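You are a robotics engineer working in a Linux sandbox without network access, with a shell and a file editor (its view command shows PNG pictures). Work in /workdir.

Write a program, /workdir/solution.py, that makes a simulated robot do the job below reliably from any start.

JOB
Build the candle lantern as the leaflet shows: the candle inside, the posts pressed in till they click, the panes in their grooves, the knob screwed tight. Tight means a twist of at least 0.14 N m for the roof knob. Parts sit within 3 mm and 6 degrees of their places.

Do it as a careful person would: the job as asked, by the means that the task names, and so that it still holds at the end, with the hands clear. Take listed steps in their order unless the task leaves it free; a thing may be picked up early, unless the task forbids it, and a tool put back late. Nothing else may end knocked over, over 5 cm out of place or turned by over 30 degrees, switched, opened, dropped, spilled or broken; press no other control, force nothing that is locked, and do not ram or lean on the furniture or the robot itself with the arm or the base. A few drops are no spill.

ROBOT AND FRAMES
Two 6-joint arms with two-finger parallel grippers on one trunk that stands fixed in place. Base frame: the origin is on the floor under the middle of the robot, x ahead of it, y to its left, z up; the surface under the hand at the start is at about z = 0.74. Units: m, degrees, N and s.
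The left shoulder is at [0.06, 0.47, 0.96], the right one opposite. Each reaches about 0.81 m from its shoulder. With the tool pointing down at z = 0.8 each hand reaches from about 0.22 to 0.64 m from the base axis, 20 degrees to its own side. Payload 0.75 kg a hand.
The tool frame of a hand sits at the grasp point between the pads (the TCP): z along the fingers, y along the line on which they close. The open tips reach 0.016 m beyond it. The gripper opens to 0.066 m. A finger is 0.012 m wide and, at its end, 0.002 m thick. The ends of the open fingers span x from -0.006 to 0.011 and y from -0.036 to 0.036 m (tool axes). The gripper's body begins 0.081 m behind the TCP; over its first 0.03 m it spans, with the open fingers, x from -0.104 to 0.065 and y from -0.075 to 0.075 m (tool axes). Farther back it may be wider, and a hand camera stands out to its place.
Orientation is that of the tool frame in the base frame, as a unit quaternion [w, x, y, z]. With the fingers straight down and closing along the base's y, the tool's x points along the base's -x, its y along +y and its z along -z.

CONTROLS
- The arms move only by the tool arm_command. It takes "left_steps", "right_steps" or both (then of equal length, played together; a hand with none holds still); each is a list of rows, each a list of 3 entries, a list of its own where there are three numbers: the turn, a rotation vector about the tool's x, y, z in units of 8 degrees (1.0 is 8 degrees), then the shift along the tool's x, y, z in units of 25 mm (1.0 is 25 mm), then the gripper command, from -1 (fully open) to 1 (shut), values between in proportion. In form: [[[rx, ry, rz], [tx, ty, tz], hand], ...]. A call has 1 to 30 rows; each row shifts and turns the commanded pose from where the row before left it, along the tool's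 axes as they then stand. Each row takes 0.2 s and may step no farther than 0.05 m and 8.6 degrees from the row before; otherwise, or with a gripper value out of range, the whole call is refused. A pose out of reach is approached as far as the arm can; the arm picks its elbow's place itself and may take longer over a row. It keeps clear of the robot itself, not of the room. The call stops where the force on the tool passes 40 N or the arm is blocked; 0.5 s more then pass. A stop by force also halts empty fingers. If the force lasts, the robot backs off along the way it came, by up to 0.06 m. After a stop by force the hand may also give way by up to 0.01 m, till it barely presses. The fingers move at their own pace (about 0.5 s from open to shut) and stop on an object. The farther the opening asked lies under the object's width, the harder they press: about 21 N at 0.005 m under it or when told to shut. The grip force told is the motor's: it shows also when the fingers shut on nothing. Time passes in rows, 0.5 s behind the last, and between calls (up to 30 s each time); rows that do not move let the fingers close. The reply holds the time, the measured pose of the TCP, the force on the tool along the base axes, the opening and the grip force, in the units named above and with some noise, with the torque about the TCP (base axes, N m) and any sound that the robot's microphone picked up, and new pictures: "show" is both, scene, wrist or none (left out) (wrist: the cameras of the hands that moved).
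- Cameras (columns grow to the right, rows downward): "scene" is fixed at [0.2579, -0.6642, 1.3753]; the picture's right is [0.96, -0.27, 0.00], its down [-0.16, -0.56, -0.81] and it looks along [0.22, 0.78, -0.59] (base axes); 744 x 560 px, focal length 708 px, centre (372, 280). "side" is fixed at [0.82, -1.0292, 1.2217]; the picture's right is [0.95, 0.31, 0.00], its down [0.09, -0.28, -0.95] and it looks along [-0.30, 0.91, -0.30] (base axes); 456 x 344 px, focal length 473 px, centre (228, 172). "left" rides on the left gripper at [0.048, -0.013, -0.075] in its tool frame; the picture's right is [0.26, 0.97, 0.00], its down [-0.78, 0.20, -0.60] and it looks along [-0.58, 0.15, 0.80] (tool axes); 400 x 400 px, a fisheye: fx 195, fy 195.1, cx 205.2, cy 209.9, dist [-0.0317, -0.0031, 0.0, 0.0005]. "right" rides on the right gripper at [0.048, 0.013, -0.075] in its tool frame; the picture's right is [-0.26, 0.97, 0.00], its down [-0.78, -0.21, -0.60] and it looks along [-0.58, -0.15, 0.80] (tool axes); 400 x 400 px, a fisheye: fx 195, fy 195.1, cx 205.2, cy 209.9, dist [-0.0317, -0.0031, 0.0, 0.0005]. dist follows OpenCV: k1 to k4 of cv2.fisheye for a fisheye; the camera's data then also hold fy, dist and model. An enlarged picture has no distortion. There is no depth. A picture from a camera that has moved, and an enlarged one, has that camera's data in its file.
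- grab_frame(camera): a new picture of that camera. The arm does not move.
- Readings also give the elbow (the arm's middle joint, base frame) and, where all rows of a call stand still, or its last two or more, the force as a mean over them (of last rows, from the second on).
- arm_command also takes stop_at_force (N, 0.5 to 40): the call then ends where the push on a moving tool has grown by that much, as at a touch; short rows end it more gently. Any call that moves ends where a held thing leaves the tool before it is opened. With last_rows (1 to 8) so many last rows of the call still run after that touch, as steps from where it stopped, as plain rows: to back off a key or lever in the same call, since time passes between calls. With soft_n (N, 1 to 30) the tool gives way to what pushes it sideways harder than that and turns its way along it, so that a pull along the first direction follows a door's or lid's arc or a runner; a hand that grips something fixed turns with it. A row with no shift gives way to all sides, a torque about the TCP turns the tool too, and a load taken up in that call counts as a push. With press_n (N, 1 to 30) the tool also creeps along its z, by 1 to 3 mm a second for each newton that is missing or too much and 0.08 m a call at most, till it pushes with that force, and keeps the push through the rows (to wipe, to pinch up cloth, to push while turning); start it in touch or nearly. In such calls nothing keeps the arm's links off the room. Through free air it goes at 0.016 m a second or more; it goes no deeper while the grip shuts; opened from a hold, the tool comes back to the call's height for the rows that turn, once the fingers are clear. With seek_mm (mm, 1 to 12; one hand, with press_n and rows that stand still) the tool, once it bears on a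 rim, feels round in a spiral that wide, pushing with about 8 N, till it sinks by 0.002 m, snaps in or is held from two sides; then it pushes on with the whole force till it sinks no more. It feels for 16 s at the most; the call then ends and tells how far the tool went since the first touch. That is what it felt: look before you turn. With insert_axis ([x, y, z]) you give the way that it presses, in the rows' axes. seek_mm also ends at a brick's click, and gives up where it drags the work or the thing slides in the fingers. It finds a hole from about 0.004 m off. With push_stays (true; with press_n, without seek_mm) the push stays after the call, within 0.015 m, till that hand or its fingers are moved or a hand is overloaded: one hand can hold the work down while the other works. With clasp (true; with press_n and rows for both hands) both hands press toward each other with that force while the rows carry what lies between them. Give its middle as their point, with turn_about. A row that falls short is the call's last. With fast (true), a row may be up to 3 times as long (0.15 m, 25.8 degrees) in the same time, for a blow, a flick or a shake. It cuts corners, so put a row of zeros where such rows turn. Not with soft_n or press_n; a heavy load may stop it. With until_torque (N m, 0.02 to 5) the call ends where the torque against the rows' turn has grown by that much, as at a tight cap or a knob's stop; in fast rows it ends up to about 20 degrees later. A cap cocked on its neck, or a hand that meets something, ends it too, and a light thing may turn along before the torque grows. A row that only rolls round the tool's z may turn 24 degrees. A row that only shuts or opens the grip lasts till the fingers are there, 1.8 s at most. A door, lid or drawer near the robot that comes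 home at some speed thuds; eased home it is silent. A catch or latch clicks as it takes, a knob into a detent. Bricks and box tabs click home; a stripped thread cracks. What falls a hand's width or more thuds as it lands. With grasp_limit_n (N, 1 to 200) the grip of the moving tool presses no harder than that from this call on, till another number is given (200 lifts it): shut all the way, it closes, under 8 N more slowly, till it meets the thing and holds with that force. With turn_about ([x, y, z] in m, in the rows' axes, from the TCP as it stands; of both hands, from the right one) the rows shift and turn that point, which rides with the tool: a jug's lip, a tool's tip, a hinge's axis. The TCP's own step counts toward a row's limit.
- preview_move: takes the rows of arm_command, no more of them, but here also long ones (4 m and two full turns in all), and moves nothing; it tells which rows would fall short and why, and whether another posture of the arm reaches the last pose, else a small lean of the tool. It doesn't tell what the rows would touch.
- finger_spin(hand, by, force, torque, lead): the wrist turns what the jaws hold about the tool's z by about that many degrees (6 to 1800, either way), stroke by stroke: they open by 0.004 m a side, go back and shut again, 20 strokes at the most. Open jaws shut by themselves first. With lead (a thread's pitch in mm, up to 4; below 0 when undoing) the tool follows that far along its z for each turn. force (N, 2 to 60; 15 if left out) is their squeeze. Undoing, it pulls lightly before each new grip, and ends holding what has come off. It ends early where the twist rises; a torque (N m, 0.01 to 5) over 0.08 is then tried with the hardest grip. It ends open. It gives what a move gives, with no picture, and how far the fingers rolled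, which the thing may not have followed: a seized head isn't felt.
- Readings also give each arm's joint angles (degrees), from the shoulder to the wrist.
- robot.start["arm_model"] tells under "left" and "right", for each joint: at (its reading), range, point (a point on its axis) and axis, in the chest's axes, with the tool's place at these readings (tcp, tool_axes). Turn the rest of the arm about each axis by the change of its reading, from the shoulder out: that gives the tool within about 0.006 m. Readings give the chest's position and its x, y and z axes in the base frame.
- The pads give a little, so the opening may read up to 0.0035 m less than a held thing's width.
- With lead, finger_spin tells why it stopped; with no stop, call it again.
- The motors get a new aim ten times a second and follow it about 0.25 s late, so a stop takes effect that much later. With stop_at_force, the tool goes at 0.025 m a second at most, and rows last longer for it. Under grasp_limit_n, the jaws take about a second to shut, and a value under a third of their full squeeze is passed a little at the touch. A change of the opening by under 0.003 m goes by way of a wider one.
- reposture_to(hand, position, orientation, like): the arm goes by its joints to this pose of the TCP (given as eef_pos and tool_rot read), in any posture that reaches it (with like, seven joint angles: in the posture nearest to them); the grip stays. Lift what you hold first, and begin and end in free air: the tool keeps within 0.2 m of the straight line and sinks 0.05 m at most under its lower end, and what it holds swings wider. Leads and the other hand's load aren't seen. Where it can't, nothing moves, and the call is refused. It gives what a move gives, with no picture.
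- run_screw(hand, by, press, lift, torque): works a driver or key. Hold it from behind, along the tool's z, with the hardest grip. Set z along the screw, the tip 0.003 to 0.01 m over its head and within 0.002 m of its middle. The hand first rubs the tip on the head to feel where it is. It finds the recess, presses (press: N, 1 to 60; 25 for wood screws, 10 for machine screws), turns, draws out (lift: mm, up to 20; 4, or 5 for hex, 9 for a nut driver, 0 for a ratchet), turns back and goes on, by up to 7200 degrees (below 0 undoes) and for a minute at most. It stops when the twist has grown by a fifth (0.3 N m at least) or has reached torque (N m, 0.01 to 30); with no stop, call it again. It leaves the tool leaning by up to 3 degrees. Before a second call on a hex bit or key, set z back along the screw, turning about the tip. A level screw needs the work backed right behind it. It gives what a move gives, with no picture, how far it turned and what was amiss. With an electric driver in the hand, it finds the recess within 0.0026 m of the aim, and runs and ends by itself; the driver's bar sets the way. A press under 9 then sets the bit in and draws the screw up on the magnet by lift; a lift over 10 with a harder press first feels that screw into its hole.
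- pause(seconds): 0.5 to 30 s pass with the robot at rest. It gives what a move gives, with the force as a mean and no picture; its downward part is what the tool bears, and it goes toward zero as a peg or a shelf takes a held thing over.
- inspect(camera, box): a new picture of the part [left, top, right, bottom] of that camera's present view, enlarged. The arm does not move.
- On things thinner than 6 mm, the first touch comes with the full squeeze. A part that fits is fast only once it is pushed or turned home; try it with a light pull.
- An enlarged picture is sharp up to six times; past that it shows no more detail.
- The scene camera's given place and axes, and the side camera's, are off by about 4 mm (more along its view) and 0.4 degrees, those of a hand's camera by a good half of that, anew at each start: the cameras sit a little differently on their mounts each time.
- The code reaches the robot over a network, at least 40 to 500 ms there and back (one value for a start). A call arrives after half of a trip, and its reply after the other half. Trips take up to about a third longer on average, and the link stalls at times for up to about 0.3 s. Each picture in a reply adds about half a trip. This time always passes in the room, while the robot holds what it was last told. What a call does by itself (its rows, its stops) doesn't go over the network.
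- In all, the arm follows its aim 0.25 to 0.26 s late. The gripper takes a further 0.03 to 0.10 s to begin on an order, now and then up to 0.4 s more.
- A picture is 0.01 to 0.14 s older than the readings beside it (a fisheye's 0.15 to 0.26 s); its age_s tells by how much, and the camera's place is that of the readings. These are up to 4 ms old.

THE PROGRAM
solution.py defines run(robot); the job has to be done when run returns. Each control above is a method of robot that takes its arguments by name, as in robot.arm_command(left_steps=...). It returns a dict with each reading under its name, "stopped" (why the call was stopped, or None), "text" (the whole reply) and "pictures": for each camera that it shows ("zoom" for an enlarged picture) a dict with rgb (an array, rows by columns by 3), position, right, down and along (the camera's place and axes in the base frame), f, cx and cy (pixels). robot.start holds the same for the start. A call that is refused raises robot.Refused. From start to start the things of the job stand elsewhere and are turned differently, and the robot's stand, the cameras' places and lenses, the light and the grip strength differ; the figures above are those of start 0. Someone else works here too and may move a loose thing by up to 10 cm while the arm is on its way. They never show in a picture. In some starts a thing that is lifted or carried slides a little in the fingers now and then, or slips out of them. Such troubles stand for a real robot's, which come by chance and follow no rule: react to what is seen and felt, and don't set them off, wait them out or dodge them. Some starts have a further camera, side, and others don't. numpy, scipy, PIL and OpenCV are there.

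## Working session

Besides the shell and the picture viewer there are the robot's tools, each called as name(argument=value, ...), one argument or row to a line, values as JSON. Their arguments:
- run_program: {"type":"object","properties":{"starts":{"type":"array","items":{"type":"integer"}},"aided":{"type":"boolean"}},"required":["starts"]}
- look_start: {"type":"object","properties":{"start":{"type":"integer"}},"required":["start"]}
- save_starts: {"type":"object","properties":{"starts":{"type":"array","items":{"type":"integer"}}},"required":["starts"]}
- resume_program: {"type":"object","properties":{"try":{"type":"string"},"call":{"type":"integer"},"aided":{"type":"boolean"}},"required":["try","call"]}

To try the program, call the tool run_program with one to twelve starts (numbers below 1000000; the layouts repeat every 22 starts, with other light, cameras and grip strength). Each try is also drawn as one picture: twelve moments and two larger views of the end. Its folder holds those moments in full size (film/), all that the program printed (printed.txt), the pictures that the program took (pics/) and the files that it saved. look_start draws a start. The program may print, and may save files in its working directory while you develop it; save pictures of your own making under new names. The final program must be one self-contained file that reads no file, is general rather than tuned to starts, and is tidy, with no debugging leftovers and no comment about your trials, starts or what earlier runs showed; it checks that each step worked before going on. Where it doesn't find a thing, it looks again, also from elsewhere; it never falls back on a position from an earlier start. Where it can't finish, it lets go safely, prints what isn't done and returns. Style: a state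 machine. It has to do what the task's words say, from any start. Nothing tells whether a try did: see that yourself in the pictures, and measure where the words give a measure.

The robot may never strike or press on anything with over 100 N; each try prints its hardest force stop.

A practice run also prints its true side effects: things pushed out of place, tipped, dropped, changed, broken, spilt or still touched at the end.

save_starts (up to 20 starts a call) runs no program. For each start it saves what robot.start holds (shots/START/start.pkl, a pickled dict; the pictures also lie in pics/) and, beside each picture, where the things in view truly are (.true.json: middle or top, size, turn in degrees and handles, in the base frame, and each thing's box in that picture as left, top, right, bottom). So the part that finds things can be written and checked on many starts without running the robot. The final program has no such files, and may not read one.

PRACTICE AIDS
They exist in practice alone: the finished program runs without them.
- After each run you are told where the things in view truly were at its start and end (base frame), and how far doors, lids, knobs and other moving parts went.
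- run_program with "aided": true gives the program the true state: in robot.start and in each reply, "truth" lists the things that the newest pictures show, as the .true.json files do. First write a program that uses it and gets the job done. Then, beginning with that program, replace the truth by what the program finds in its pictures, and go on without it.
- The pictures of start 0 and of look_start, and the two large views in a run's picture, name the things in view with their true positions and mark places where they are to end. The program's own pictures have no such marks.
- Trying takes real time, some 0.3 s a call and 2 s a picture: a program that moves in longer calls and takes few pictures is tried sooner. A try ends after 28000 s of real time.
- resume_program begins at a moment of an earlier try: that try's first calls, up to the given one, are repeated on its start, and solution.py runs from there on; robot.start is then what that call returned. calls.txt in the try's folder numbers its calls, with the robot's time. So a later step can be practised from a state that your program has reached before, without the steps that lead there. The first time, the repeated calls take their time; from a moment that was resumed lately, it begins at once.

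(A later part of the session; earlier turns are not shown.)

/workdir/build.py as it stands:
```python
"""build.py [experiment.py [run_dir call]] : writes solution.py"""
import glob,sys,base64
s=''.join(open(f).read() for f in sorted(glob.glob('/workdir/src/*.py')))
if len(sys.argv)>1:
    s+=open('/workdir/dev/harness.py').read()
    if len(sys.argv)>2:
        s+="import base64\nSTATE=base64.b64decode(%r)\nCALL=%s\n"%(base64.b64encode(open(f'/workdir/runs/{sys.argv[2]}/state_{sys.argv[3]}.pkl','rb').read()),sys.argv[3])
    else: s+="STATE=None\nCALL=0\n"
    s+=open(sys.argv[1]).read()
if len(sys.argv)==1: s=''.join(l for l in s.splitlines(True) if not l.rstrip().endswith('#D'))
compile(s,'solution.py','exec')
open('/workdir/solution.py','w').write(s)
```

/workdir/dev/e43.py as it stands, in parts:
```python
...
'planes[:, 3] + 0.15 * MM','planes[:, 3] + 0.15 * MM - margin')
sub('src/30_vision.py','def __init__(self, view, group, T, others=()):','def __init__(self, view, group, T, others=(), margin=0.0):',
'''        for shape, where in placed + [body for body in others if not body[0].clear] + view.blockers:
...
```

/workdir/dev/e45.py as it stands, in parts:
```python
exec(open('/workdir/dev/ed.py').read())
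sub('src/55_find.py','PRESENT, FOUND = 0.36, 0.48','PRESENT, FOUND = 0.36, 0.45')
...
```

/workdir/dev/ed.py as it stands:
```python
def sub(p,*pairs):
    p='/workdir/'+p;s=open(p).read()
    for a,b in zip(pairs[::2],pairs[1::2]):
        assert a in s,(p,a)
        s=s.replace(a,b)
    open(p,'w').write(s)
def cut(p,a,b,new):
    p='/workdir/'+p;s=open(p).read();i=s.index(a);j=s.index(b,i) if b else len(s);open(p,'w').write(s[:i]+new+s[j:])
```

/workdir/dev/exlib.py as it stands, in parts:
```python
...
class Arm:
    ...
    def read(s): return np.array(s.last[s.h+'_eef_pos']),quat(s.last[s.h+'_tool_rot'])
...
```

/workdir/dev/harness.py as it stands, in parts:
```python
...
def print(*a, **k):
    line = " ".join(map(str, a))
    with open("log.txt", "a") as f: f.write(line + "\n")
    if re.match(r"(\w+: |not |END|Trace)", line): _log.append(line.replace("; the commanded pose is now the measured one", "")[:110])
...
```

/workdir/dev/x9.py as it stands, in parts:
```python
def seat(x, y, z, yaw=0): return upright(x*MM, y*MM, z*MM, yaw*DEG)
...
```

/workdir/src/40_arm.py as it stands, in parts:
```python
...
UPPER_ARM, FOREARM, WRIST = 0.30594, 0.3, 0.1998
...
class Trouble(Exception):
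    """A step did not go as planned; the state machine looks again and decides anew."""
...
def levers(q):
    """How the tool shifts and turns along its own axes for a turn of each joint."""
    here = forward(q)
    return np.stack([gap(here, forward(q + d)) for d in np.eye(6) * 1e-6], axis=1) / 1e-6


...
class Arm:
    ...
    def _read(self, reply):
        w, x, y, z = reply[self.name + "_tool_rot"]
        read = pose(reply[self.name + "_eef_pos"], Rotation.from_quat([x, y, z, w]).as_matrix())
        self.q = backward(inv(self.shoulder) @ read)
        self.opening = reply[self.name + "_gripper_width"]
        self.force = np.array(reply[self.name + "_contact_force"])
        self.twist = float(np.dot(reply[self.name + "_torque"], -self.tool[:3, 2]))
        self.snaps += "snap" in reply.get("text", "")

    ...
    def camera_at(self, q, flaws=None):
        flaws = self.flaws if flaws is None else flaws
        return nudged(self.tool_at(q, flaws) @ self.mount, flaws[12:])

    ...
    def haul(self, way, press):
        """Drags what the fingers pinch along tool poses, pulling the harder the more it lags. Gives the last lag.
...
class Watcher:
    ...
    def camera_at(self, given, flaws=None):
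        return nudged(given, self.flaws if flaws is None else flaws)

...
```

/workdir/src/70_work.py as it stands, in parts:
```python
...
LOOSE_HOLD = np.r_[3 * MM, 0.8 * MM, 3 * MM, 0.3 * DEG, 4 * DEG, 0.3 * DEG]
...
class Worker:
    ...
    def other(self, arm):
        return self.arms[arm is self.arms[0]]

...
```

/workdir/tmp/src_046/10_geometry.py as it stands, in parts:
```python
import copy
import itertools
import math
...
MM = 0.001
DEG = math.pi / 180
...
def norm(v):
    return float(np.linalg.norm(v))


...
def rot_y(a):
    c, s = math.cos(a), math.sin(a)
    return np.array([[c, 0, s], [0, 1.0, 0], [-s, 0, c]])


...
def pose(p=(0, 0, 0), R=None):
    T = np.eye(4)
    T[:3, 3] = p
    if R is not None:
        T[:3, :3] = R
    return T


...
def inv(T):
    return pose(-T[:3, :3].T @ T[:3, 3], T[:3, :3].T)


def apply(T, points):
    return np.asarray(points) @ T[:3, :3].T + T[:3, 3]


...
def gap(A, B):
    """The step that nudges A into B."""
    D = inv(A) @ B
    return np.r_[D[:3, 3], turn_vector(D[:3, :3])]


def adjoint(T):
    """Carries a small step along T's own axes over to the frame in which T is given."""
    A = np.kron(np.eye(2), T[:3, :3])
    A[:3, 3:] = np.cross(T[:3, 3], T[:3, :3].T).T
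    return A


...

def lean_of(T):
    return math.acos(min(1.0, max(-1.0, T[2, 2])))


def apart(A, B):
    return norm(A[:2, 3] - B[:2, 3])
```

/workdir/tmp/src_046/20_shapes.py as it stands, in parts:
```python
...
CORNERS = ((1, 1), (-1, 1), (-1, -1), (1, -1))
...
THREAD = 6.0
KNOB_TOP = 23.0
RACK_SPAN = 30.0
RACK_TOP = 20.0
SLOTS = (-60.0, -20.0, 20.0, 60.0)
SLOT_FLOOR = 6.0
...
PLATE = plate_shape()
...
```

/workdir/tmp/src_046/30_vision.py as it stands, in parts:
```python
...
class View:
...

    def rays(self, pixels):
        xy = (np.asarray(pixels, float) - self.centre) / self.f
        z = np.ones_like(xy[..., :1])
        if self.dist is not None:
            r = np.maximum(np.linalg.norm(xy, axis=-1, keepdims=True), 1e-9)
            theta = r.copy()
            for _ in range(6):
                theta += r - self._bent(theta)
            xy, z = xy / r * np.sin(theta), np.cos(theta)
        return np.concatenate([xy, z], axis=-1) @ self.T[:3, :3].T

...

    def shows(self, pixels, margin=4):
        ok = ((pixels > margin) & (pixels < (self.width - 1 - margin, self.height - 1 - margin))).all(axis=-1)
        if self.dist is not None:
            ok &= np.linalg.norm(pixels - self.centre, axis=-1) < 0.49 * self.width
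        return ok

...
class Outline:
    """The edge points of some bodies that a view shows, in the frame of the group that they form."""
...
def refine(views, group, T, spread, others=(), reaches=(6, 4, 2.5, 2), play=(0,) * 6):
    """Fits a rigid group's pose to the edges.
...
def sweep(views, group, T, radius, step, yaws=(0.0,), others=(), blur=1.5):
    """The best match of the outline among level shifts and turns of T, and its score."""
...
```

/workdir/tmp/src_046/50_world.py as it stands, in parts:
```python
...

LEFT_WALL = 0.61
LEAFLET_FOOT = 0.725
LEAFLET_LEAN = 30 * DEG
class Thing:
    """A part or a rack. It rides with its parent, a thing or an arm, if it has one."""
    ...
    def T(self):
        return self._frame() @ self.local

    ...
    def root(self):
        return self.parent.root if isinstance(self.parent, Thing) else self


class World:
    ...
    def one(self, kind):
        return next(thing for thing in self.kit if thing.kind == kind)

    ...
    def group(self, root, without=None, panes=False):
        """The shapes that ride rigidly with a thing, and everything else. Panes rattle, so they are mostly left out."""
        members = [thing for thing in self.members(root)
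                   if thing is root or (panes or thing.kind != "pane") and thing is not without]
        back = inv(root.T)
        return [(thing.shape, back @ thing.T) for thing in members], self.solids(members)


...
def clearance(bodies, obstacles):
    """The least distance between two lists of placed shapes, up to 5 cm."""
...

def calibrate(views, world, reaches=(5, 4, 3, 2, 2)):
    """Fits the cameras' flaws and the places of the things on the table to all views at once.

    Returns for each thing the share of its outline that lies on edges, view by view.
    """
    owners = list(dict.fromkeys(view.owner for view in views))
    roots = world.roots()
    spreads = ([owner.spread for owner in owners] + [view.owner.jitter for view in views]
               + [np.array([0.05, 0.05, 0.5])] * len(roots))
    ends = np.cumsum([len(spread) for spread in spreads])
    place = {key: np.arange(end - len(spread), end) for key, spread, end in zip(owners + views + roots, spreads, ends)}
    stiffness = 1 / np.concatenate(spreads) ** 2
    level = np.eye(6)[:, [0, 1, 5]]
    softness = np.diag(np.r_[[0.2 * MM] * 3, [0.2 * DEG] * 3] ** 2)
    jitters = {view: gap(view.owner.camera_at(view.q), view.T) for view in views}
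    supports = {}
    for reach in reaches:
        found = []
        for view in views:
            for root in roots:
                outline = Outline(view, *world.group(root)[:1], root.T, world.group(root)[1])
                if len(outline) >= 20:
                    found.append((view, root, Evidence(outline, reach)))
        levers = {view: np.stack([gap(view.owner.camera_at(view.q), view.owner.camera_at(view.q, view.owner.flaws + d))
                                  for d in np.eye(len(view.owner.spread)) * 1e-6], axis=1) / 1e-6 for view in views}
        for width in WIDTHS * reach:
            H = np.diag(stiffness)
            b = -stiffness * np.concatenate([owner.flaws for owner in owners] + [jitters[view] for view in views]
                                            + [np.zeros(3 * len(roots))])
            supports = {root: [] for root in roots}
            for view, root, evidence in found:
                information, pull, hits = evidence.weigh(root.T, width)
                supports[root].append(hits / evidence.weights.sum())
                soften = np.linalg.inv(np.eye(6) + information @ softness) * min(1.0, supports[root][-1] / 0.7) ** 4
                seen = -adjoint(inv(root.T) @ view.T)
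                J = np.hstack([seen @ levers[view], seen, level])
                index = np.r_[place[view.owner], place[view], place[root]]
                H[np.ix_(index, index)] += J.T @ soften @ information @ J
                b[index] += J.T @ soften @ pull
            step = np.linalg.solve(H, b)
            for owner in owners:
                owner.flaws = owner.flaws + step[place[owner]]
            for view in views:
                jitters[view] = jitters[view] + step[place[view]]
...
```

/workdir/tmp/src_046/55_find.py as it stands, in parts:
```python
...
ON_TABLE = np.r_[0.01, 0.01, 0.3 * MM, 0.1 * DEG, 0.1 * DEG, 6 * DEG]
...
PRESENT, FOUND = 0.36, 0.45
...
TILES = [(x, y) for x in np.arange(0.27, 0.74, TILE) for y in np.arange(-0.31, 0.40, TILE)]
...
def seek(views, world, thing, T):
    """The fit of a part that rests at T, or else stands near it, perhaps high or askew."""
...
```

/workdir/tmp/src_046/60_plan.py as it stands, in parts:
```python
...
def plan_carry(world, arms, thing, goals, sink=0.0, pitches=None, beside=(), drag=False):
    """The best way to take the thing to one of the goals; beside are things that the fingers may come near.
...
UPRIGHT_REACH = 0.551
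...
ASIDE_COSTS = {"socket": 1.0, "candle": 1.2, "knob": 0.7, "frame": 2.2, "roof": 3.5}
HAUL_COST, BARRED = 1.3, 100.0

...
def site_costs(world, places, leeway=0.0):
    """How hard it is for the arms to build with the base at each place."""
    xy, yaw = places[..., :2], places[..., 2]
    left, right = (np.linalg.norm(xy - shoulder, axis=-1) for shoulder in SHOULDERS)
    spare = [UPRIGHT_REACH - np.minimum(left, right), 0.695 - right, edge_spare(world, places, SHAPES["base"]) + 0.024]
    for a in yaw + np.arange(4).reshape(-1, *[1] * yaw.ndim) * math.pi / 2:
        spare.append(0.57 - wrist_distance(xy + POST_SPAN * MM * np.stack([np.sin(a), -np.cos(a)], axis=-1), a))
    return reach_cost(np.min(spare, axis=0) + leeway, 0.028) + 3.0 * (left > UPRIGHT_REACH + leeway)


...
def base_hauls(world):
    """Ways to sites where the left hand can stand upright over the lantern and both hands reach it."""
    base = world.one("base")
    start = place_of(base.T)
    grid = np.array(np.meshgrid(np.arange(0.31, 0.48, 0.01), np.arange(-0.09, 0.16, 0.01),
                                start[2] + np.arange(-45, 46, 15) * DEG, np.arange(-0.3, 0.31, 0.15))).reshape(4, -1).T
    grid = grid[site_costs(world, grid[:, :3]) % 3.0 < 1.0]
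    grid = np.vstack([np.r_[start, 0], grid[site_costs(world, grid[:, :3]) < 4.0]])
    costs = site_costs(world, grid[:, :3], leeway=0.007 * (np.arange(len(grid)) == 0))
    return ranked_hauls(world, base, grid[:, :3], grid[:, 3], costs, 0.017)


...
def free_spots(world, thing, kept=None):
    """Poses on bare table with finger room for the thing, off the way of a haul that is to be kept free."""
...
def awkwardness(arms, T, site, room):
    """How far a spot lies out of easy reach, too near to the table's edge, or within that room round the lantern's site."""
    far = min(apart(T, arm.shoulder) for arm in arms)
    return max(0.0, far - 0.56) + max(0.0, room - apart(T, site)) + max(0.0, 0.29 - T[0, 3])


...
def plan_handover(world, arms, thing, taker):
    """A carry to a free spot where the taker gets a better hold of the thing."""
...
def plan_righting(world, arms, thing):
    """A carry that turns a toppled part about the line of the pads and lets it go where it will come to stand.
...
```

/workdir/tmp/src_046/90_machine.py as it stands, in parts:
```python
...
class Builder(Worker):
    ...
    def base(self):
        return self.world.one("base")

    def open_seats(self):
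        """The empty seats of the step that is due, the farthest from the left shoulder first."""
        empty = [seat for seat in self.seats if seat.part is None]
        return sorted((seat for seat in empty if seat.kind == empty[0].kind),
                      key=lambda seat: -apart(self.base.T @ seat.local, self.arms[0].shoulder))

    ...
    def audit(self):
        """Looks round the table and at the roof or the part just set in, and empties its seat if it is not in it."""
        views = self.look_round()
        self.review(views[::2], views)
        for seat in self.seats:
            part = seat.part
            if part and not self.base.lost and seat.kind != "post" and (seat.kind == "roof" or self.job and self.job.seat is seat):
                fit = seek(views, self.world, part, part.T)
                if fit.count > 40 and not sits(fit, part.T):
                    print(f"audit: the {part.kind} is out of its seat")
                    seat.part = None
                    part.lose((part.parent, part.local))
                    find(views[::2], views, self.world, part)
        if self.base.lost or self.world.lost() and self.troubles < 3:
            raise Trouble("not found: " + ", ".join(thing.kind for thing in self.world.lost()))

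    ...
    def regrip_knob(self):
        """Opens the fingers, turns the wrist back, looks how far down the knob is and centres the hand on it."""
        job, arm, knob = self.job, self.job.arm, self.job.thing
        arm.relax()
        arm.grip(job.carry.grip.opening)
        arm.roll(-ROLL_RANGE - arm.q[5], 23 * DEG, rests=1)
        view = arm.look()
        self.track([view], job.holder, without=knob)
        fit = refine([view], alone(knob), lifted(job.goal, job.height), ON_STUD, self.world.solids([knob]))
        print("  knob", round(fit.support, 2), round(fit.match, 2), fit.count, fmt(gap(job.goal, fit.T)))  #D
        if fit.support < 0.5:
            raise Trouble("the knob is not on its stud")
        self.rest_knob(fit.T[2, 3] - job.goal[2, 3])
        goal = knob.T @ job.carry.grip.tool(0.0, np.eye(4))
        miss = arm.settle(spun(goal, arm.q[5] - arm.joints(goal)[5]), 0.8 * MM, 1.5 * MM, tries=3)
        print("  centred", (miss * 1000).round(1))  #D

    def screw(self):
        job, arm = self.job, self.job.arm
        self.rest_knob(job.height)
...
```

```bash
cd /workdir; awk 'length>120 && !/#D$/{print FILENAME":"FNR": "$0}' src/*.py; grep -n "lean_of\|on_level\|KNOB_TOP" dev/harness.py dev/dv.py | cut -c1-80
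```

```text
src/20_shapes.py:63:         """The same part with its top leaning by tilt toward x, its middle over the origin and its lowest point at z = 0."""
src/20_shapes.py:66:         other.points, other.corners, other.middle = (apply(other.stance, a) for a in (self.points, self.corners, self.middle))
src/20_shapes.py:81:                     parts.append((apply(self.stance, np.c_[np.tile(xy, (n, 1)), heights]), np.tile(self.stance[:3, 2], (n, 1)),
src/40_arm.py:31:     lift = -math.atan2(z, math.hypot(x, y)) - math.atan2(FOREARM * math.sin(elbow), UPPER_ARM + FOREARM * math.cos(elbow))
src/50_world.py:46:         self.kit = [Thing(kind) for kind in ("base", "frame", "roof", "post rack", "pane rack", "candle", "socket", "knob")]
src/50_world.py:47:         self.kit += [Thing("post", self.one("post rack"), (sx * RACK_SPAN, sy * RACK_SPAN, RACK_TOP)) for sx, sy in CORNERS]
src/50_world.py:117:     return min(stand.min(), LEFT_WALL - points[:, 1].max(), heights.min(), clearance(bodies, [(PLATE, np.eye(4))]) - 0.008)
src/55_find.py:44:             options.append((seek(views, world, thing, holder.T @ local if holder else local), thing.shape, holder, PRESENT))
src/55_find.py:69:             fits = [refine([view], group, sweep([view], group, thing.T, 0.016, 0.001, [yaw], others, 2.5)[0], ON_TABLE, others)
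src/55_find.py:71:             options.append((np.mean([fit.support + fit.match for fit in fits]), shape, max(fits, key=lambda fit: fit.support)))
src/55_find.py:89:     """For each tile of the table, the free place where the thing's outline matches the pictures best; the best first."""
src/55_find.py:100:             spots = spots[box_distances(place_of(other.T), other.shape, spots) > thing.shape.corners.max(0)[:2].min() - 0.012]
src/60_plan.py:10:     into its seat, under that push; spots: where it may be pinched, the deeper the better; twists: of the pads against its faces;
src/60_plan.py:99:                 liking = (1 - 0.5 * pitch - 10 * way[0, 3]) * (1 - 30 * way[2, 3]) * 0.75 ** thing.failures.count((arm, pitch))
src/60_plan.py:304:         carries = [plan_carry(world, [arm], handle, [haul.goal @ inv(thing.T) @ handle.T], beside=haul.blockers, drag=True)
src/60_plan.py:341:     """How far a spot lies out of easy reach, too near to the table's edge, or within that room round the lantern's site."""
src/60_plan.py:350:     spots = sorted(free_spots(world, thing, kept), key=lambda T: apart(T, thing.T) + 3 * awkwardness(arms, T, site, room))
src/70_work.py:10: RESTS = {"left": ((0.28, 0.48, 0), (0.45, 0.48, 0)), "right": ((0.25, -0.70, -50), (0.11, -0.76, -80), (0.50, -0.55, 0))}
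src/70_work.py:40:         poses = tool @ np.array([pose(R=rot_y((band + tip) * DEG)) for tip in (-4 / 3, 0, 4 / 3)]).repeat(len(shifts), 0)
src/70_work.py:47:     fits = [refine(views, group, T, LOOSE_HOLD, others, play=adjoint(hold)[:, 5] * spins.max() / 4) for _, T in starts[:6]]
src/90_machine.py:135:         if job.tries >= 8 or job.setbacks == 3 or apart(goal, job.goal) > 0.02 or job.seat not in (None, *self.open_seats()):
src/90_machine.py:145:             if part and not self.base.lost and seat.kind != "post" and (seat.kind == "roof" or self.job and self.job.seat is seat):
src/90_machine.py:169:         carry = plan_righting(world, self.arms, thing) or thing.kind == "knob" and plan_handover(world, self.arms, thing, arm)
```

```bash
cd /workdir; cat > tmp/e.py <<'E'
exec(open('/workdir/dev/ed.py').read())
sub('src/10_geometry.py','import copy\n','''"""Builds the candle lantern: socket, candle, posts, panes, frame, roof and knob, in that order.

Things are found by fitting models of their edges to the pictures. A survey of the table also measures how far the
arms and cameras lie from their readings. The state machine (Builder) then takes one part after the other, checks
each by eye and by feel, and after any trouble looks again and decides anew.
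"""

import copy
''','''def lean_of(T):
    return math.acos(min(1.0, max(-1.0, T[2, 2])))


''','')
sub('src/20_shapes.py','KNOB_TOP = 23.0\n','',
'"""The same part with its top leaning by tilt toward x, its middle over the origin and its lowest point at z = 0."""',
'"""The same part leaning by tilt toward x, with its middle over the origin and its lowest point at z = 0."""',
'''        other.points, other.corners, other.middle = (apply(other.stance, a) for a in (self.points, self.corners, self.middle))
        other.tangents = self.tangents @ R.T
''','''        other.points, other.corners = apply(other.stance, self.points), apply(other.stance, self.corners)
        other.middle, other.tangents = apply(other.stance, self.middle), self.tangents @ R.T
''','''                    parts.append((apply(self.stance, np.c_[np.tile(xy, (n, 1)), heights]), np.tile(self.stance[:3, 2], (n, 1)),
                                  np.full(n, weight), np.full(n, -4 * k - side - 2)))
''','''                    points = apply(self.stance, np.c_[np.tile(xy, (n, 1)), heights])
                    tangents = np.tile(self.stance[:3, 2], (n, 1))
                    parts.append((points, tangents, np.full(n, weight), np.full(n, -4 * k - side - 2)))
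''')
cut('src/30_vision.py','    def rays(self','    def shows(self','')
sub('src/40_arm.py','''    lift = -math.atan2(z, math.hypot(x, y)) - math.atan2(FOREARM * math.sin(elbow), UPPER_ARM + FOREARM * math.cos(elbow))
''','''    crook = math.atan2(FOREARM * math.sin(elbow), UPPER_ARM + FOREARM * math.cos(elbow))
    lift = -math.atan2(z, math.hypot(x, y)) - crook
''','''        self.force = np.array(reply[self.name + "_contact_force"])
''','''        self.force = np.array(reply[self.name + "_contact_force"])  #D
''')
sub('src/50_world.py','''        self.kit = [Thing(kind) for kind in ("base", "frame", "roof", "post rack", "pane rack", "candle", "socket", "knob")]
        self.kit += [Thing("post", self.one("post rack"), (sx * RACK_SPAN, sy * RACK_SPAN, RACK_TOP)) for sx, sy in CORNERS]
        self.kit += [Thing("pane", self.one("pane rack"), (0, y, SLOT_FLOOR)) for y in SLOTS]
''','''        self.kit = [Thing(kind) for kind in LOOSE_KINDS]
        post_rack, pane_rack = self.one("post rack"), self.one("pane rack")
        self.kit += [Thing("post", post_rack, (sx * RACK_SPAN, sy * RACK_SPAN, RACK_TOP)) for sx, sy in CORNERS]
        self.kit += [Thing("pane", pane_rack, (0, y, SLOT_FLOOR)) for y in SLOTS]
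''','LEFT_WALL = 0.61\n','LOOSE_KINDS = ("base", "frame", "roof", "post rack", "pane rack", "candle", "socket", "knob")\nLEFT_WALL = 0.61\n',
'''    return min(stand.min(), LEFT_WALL - points[:, 1].max(), heights.min(), clearance(bodies, [(PLATE, np.eye(4))]) - 0.008)
''','''    plate = clearance(bodies, [(PLATE, np.eye(4))]) - 0.008
    return min(stand.min(), LEFT_WALL - points[:, 1].max(), heights.min(), plate)
''','''                outline = Outline(view, *world.group(root)[:1], root.T, world.group(root)[1])
''','''                group, others = world.group(root)
                outline = Outline(view, group, root.T, others)
''','''        levers = {view: np.stack([gap(view.owner.camera_at(view.q), view.owner.camera_at(view.q, view.owner.flaws + d))
                                  for d in np.eye(len(view.owner.spread)) * 1e-6], axis=1) / 1e-6 for view in views}
''','''        effects = {view: flaw_effects(view) for view in views}
''','seen @ levers[view]','seen @ effects[view]','''def calibrate(views''','''def flaw_effects(view):
    """How the view's camera shifts and turns along its own axes with each of its owner's flaws."""
    owner = view.owner
    return np.stack([gap(owner.camera_at(view.q), owner.camera_at(view.q, owner.flaws + d))
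                     for d in np.eye(len(owner.spread)) * 1e-6], axis=1) / 1e-6


def calibrate(views''')
sub('src/55_find.py','''            options.append((seek(views, world, thing, holder.T @ local if holder else local), thing.shape, holder, PRESENT))
''','''            fit = seek(views, world, thing, holder.T @ local if holder else local)
            options.append((fit, thing.shape, holder, PRESENT))
''','''            fits = [refine([view], group, sweep([view], group, thing.T, 0.016, 0.001, [yaw], others, 2.5)[0], ON_TABLE, others)
                    for view in views]
            options.append((np.mean([fit.support + fit.match for fit in fits]), shape, max(fits, key=lambda fit: fit.support)))
''','''            starts = [sweep([view], group, thing.T, 0.016, 0.001, [yaw], others, 2.5)[0] for view in views]
            fits = [refine([view], group, start, ON_TABLE, others) for view, start in zip(views, starts)]
            score = np.mean([fit.support + fit.match for fit in fits])
            options.append((score, shape, max(fits, key=lambda fit: fit.support)))
''','"""For each tile of the table, the free place where the thing\'s outline matches the pictures best; the best first."""',
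'"""For each tile of the table, the free place where the thing matches the pictures best; the best first."""',
'''    found = []
    for tile in TILES:''','''    found, berth = [], thing.shape.corners.max(0)[:2].min() - 0.012
    for tile in TILES:''','> thing.shape.corners.max(0)[:2].min() - 0.012]','> berth]')
sub('src/60_plan.py','''    into its seat, under that push; spots: where it may be pinched, the deeper the better; twists: of the pads against its faces;
    lead: how far ahead of the spot leaning fingers stand, so that their low corners lie on it.
''','''    into its seat, under that push; spots: where it may be pinched, the deeper the better; twists: of the pads against
    its faces; lead: how far ahead of the spot leaning fingers stand, so that their low corners lie on it.
''','''                liking = (1 - 0.5 * pitch - 10 * way[0, 3]) * (1 - 30 * way[2, 3]) * 0.75 ** thing.failures.count((arm, pitch))
''','''                liking = (1 - 0.5 * pitch - 10 * way[0, 3]) * (1 - 30 * way[2, 3])
                liking *= 0.75 ** thing.failures.count((arm, pitch))
''','''        carries = [plan_carry(world, [arm], handle, [haul.goal @ inv(thing.T) @ handle.T], beside=haul.blockers, drag=True)
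''','''        move = haul.goal @ inv(thing.T)
        carries = [plan_carry(world, [arm], handle, [move @ handle.T], beside=haul.blockers, drag=True)
''','"""How far a spot lies out of easy reach, too near to the table\'s edge, or within that room round the lantern\'s site."""',
'"""How far a spot lies out of easy reach, too near to the table\'s edge, or within that room round the site."""',
'''    spots = sorted(free_spots(world, thing, kept), key=lambda T: apart(T, thing.T) + 3 * awkwardness(arms, T, site, room))
''','''    spots = free_spots(world, thing, kept)
    spots.sort(key=lambda T: apart(T, thing.T) + 3 * awkwardness(arms, T, site, room))
''','HAUL_COST, BARRED = 1.3, 100.0','HAUL_COST, RIGHT_HAND_COST, BARRED = 1.3, 3.0, 100.0',
'+ 3.0 * (left > UPRIGHT_REACH + leeway)','+ RIGHT_HAND_COST * (left > UPRIGHT_REACH + leeway)',
'''    grid = grid[site_costs(world, grid[:, :3]) % 3.0 < 1.0]
    grid = np.vstack([np.r_[start, 0], grid[site_costs(world, grid[:, :3]) < 4.0]])
''','''    costs = site_costs(world, grid[:, :3])
    easy = (costs < 1) | ((costs >= RIGHT_HAND_COST) & (costs < RIGHT_HAND_COST + 1))
    grid = np.vstack([np.r_[start, 0], grid[easy]])
''','"""Ways to sites where the left hand can stand upright over the lantern and both hands reach it."""',
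'"""Ways to sites where a hand, best the left one, can stand upright over the lantern and both hands reach it."""')
sub('src/70_work.py','''RESTS = {"left": ((0.28, 0.48, 0), (0.45, 0.48, 0)), "right": ((0.25, -0.70, -50), (0.11, -0.76, -80), (0.50, -0.55, 0))}
''','''RESTS = {"left": ((0.28, 0.48, 0), (0.45, 0.48, 0)),
         "right": ((0.25, -0.70, -50), (0.11, -0.76, -80), (0.50, -0.55, 0))}
''','''        poses = tool @ np.array([pose(R=rot_y((band + tip) * DEG)) for tip in (-4 / 3, 0, 4 / 3)]).repeat(len(shifts), 0)
''','''        swings = np.array([pose(R=rot_y((band + tip) * DEG)) for tip in (-4 / 3, 0, 4 / 3)])
        poses = tool @ swings.repeat(len(shifts), 0)
''','''    fits = [refine(views, group, T, LOOSE_HOLD, others, play=adjoint(hold)[:, 5] * spins.max() / 4) for _, T in starts[:6]]
''','''    play = adjoint(hold)[:, 5] * spins.max() / 4
    fits = [refine(views, group, T, LOOSE_HOLD, others, play=play) for _, T in starts[:6]]
''')
sub('src/90_machine.py','''        if job.tries >= 8 or job.setbacks == 3 or apart(goal, job.goal) > 0.02 or job.seat not in (None, *self.open_seats()):
''','''        outdated = apart(goal, job.goal) > 0.02 or job.seat not in (None, *self.open_seats())
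        if outdated or job.tries >= 8 or job.setbacks == 3:
''','''            part = seat.part
            if part and not self.base.lost and seat.kind != "post" and (seat.kind == "roof" or self.job and self.job.seat is seat):
''','''            part, doubted = seat.part, seat.kind == "roof" or self.job and self.job.seat is seat
            if part and doubted and seat.kind != "post" and not self.base.lost:
''','''        carry = plan_righting(world, self.arms, thing) or thing.kind == "knob" and plan_handover(world, self.arms, thing, arm)
        if not carry:
''','''        carry = plan_righting(world, self.arms, thing)
        if carry is None and thing.kind == "knob":
            carry = plan_handover(world, self.arms, thing, arm)
        if carry is None:
''','''        print("  centred", (miss * 1000).round(1))  #D
''','''        print("  centred", (miss * 1000).round(1))  #D
        if norm(miss) > 8 * MM:
            raise Trouble("the hand does not get back onto the knob")
''')
E
python3 tmp/e.py && python3 build.py && python3 dev/unused.py; awk 'length>120' solution.py; grep -n "rays(\|on_level" src/*.py; grep -h centred runs/04*/log.txt | python3 -c "
import sys,re,numpy as np
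a=np.array([[float(x) for x in re.findall(r'-?\d+\.?\d*',l)] for l in sys.stdin]);print(len(a),np.sort(np.linalg.norm(a,axis=1))[-8:])"
```

```text
def __len__
127 [3.04302481 3.08706981 3.21403174 3.96232255 4.1484937  4.15451562
 4.63357314 5.00999002]
```

```bash
cd /workdir; cat dev/y2.py; python3 build.py dev/y2.py; df -h . | tail -1; du -sh runs
```

```text
/dev/vda        252G  5.4G   76G   7% /
3.8G	runs
```

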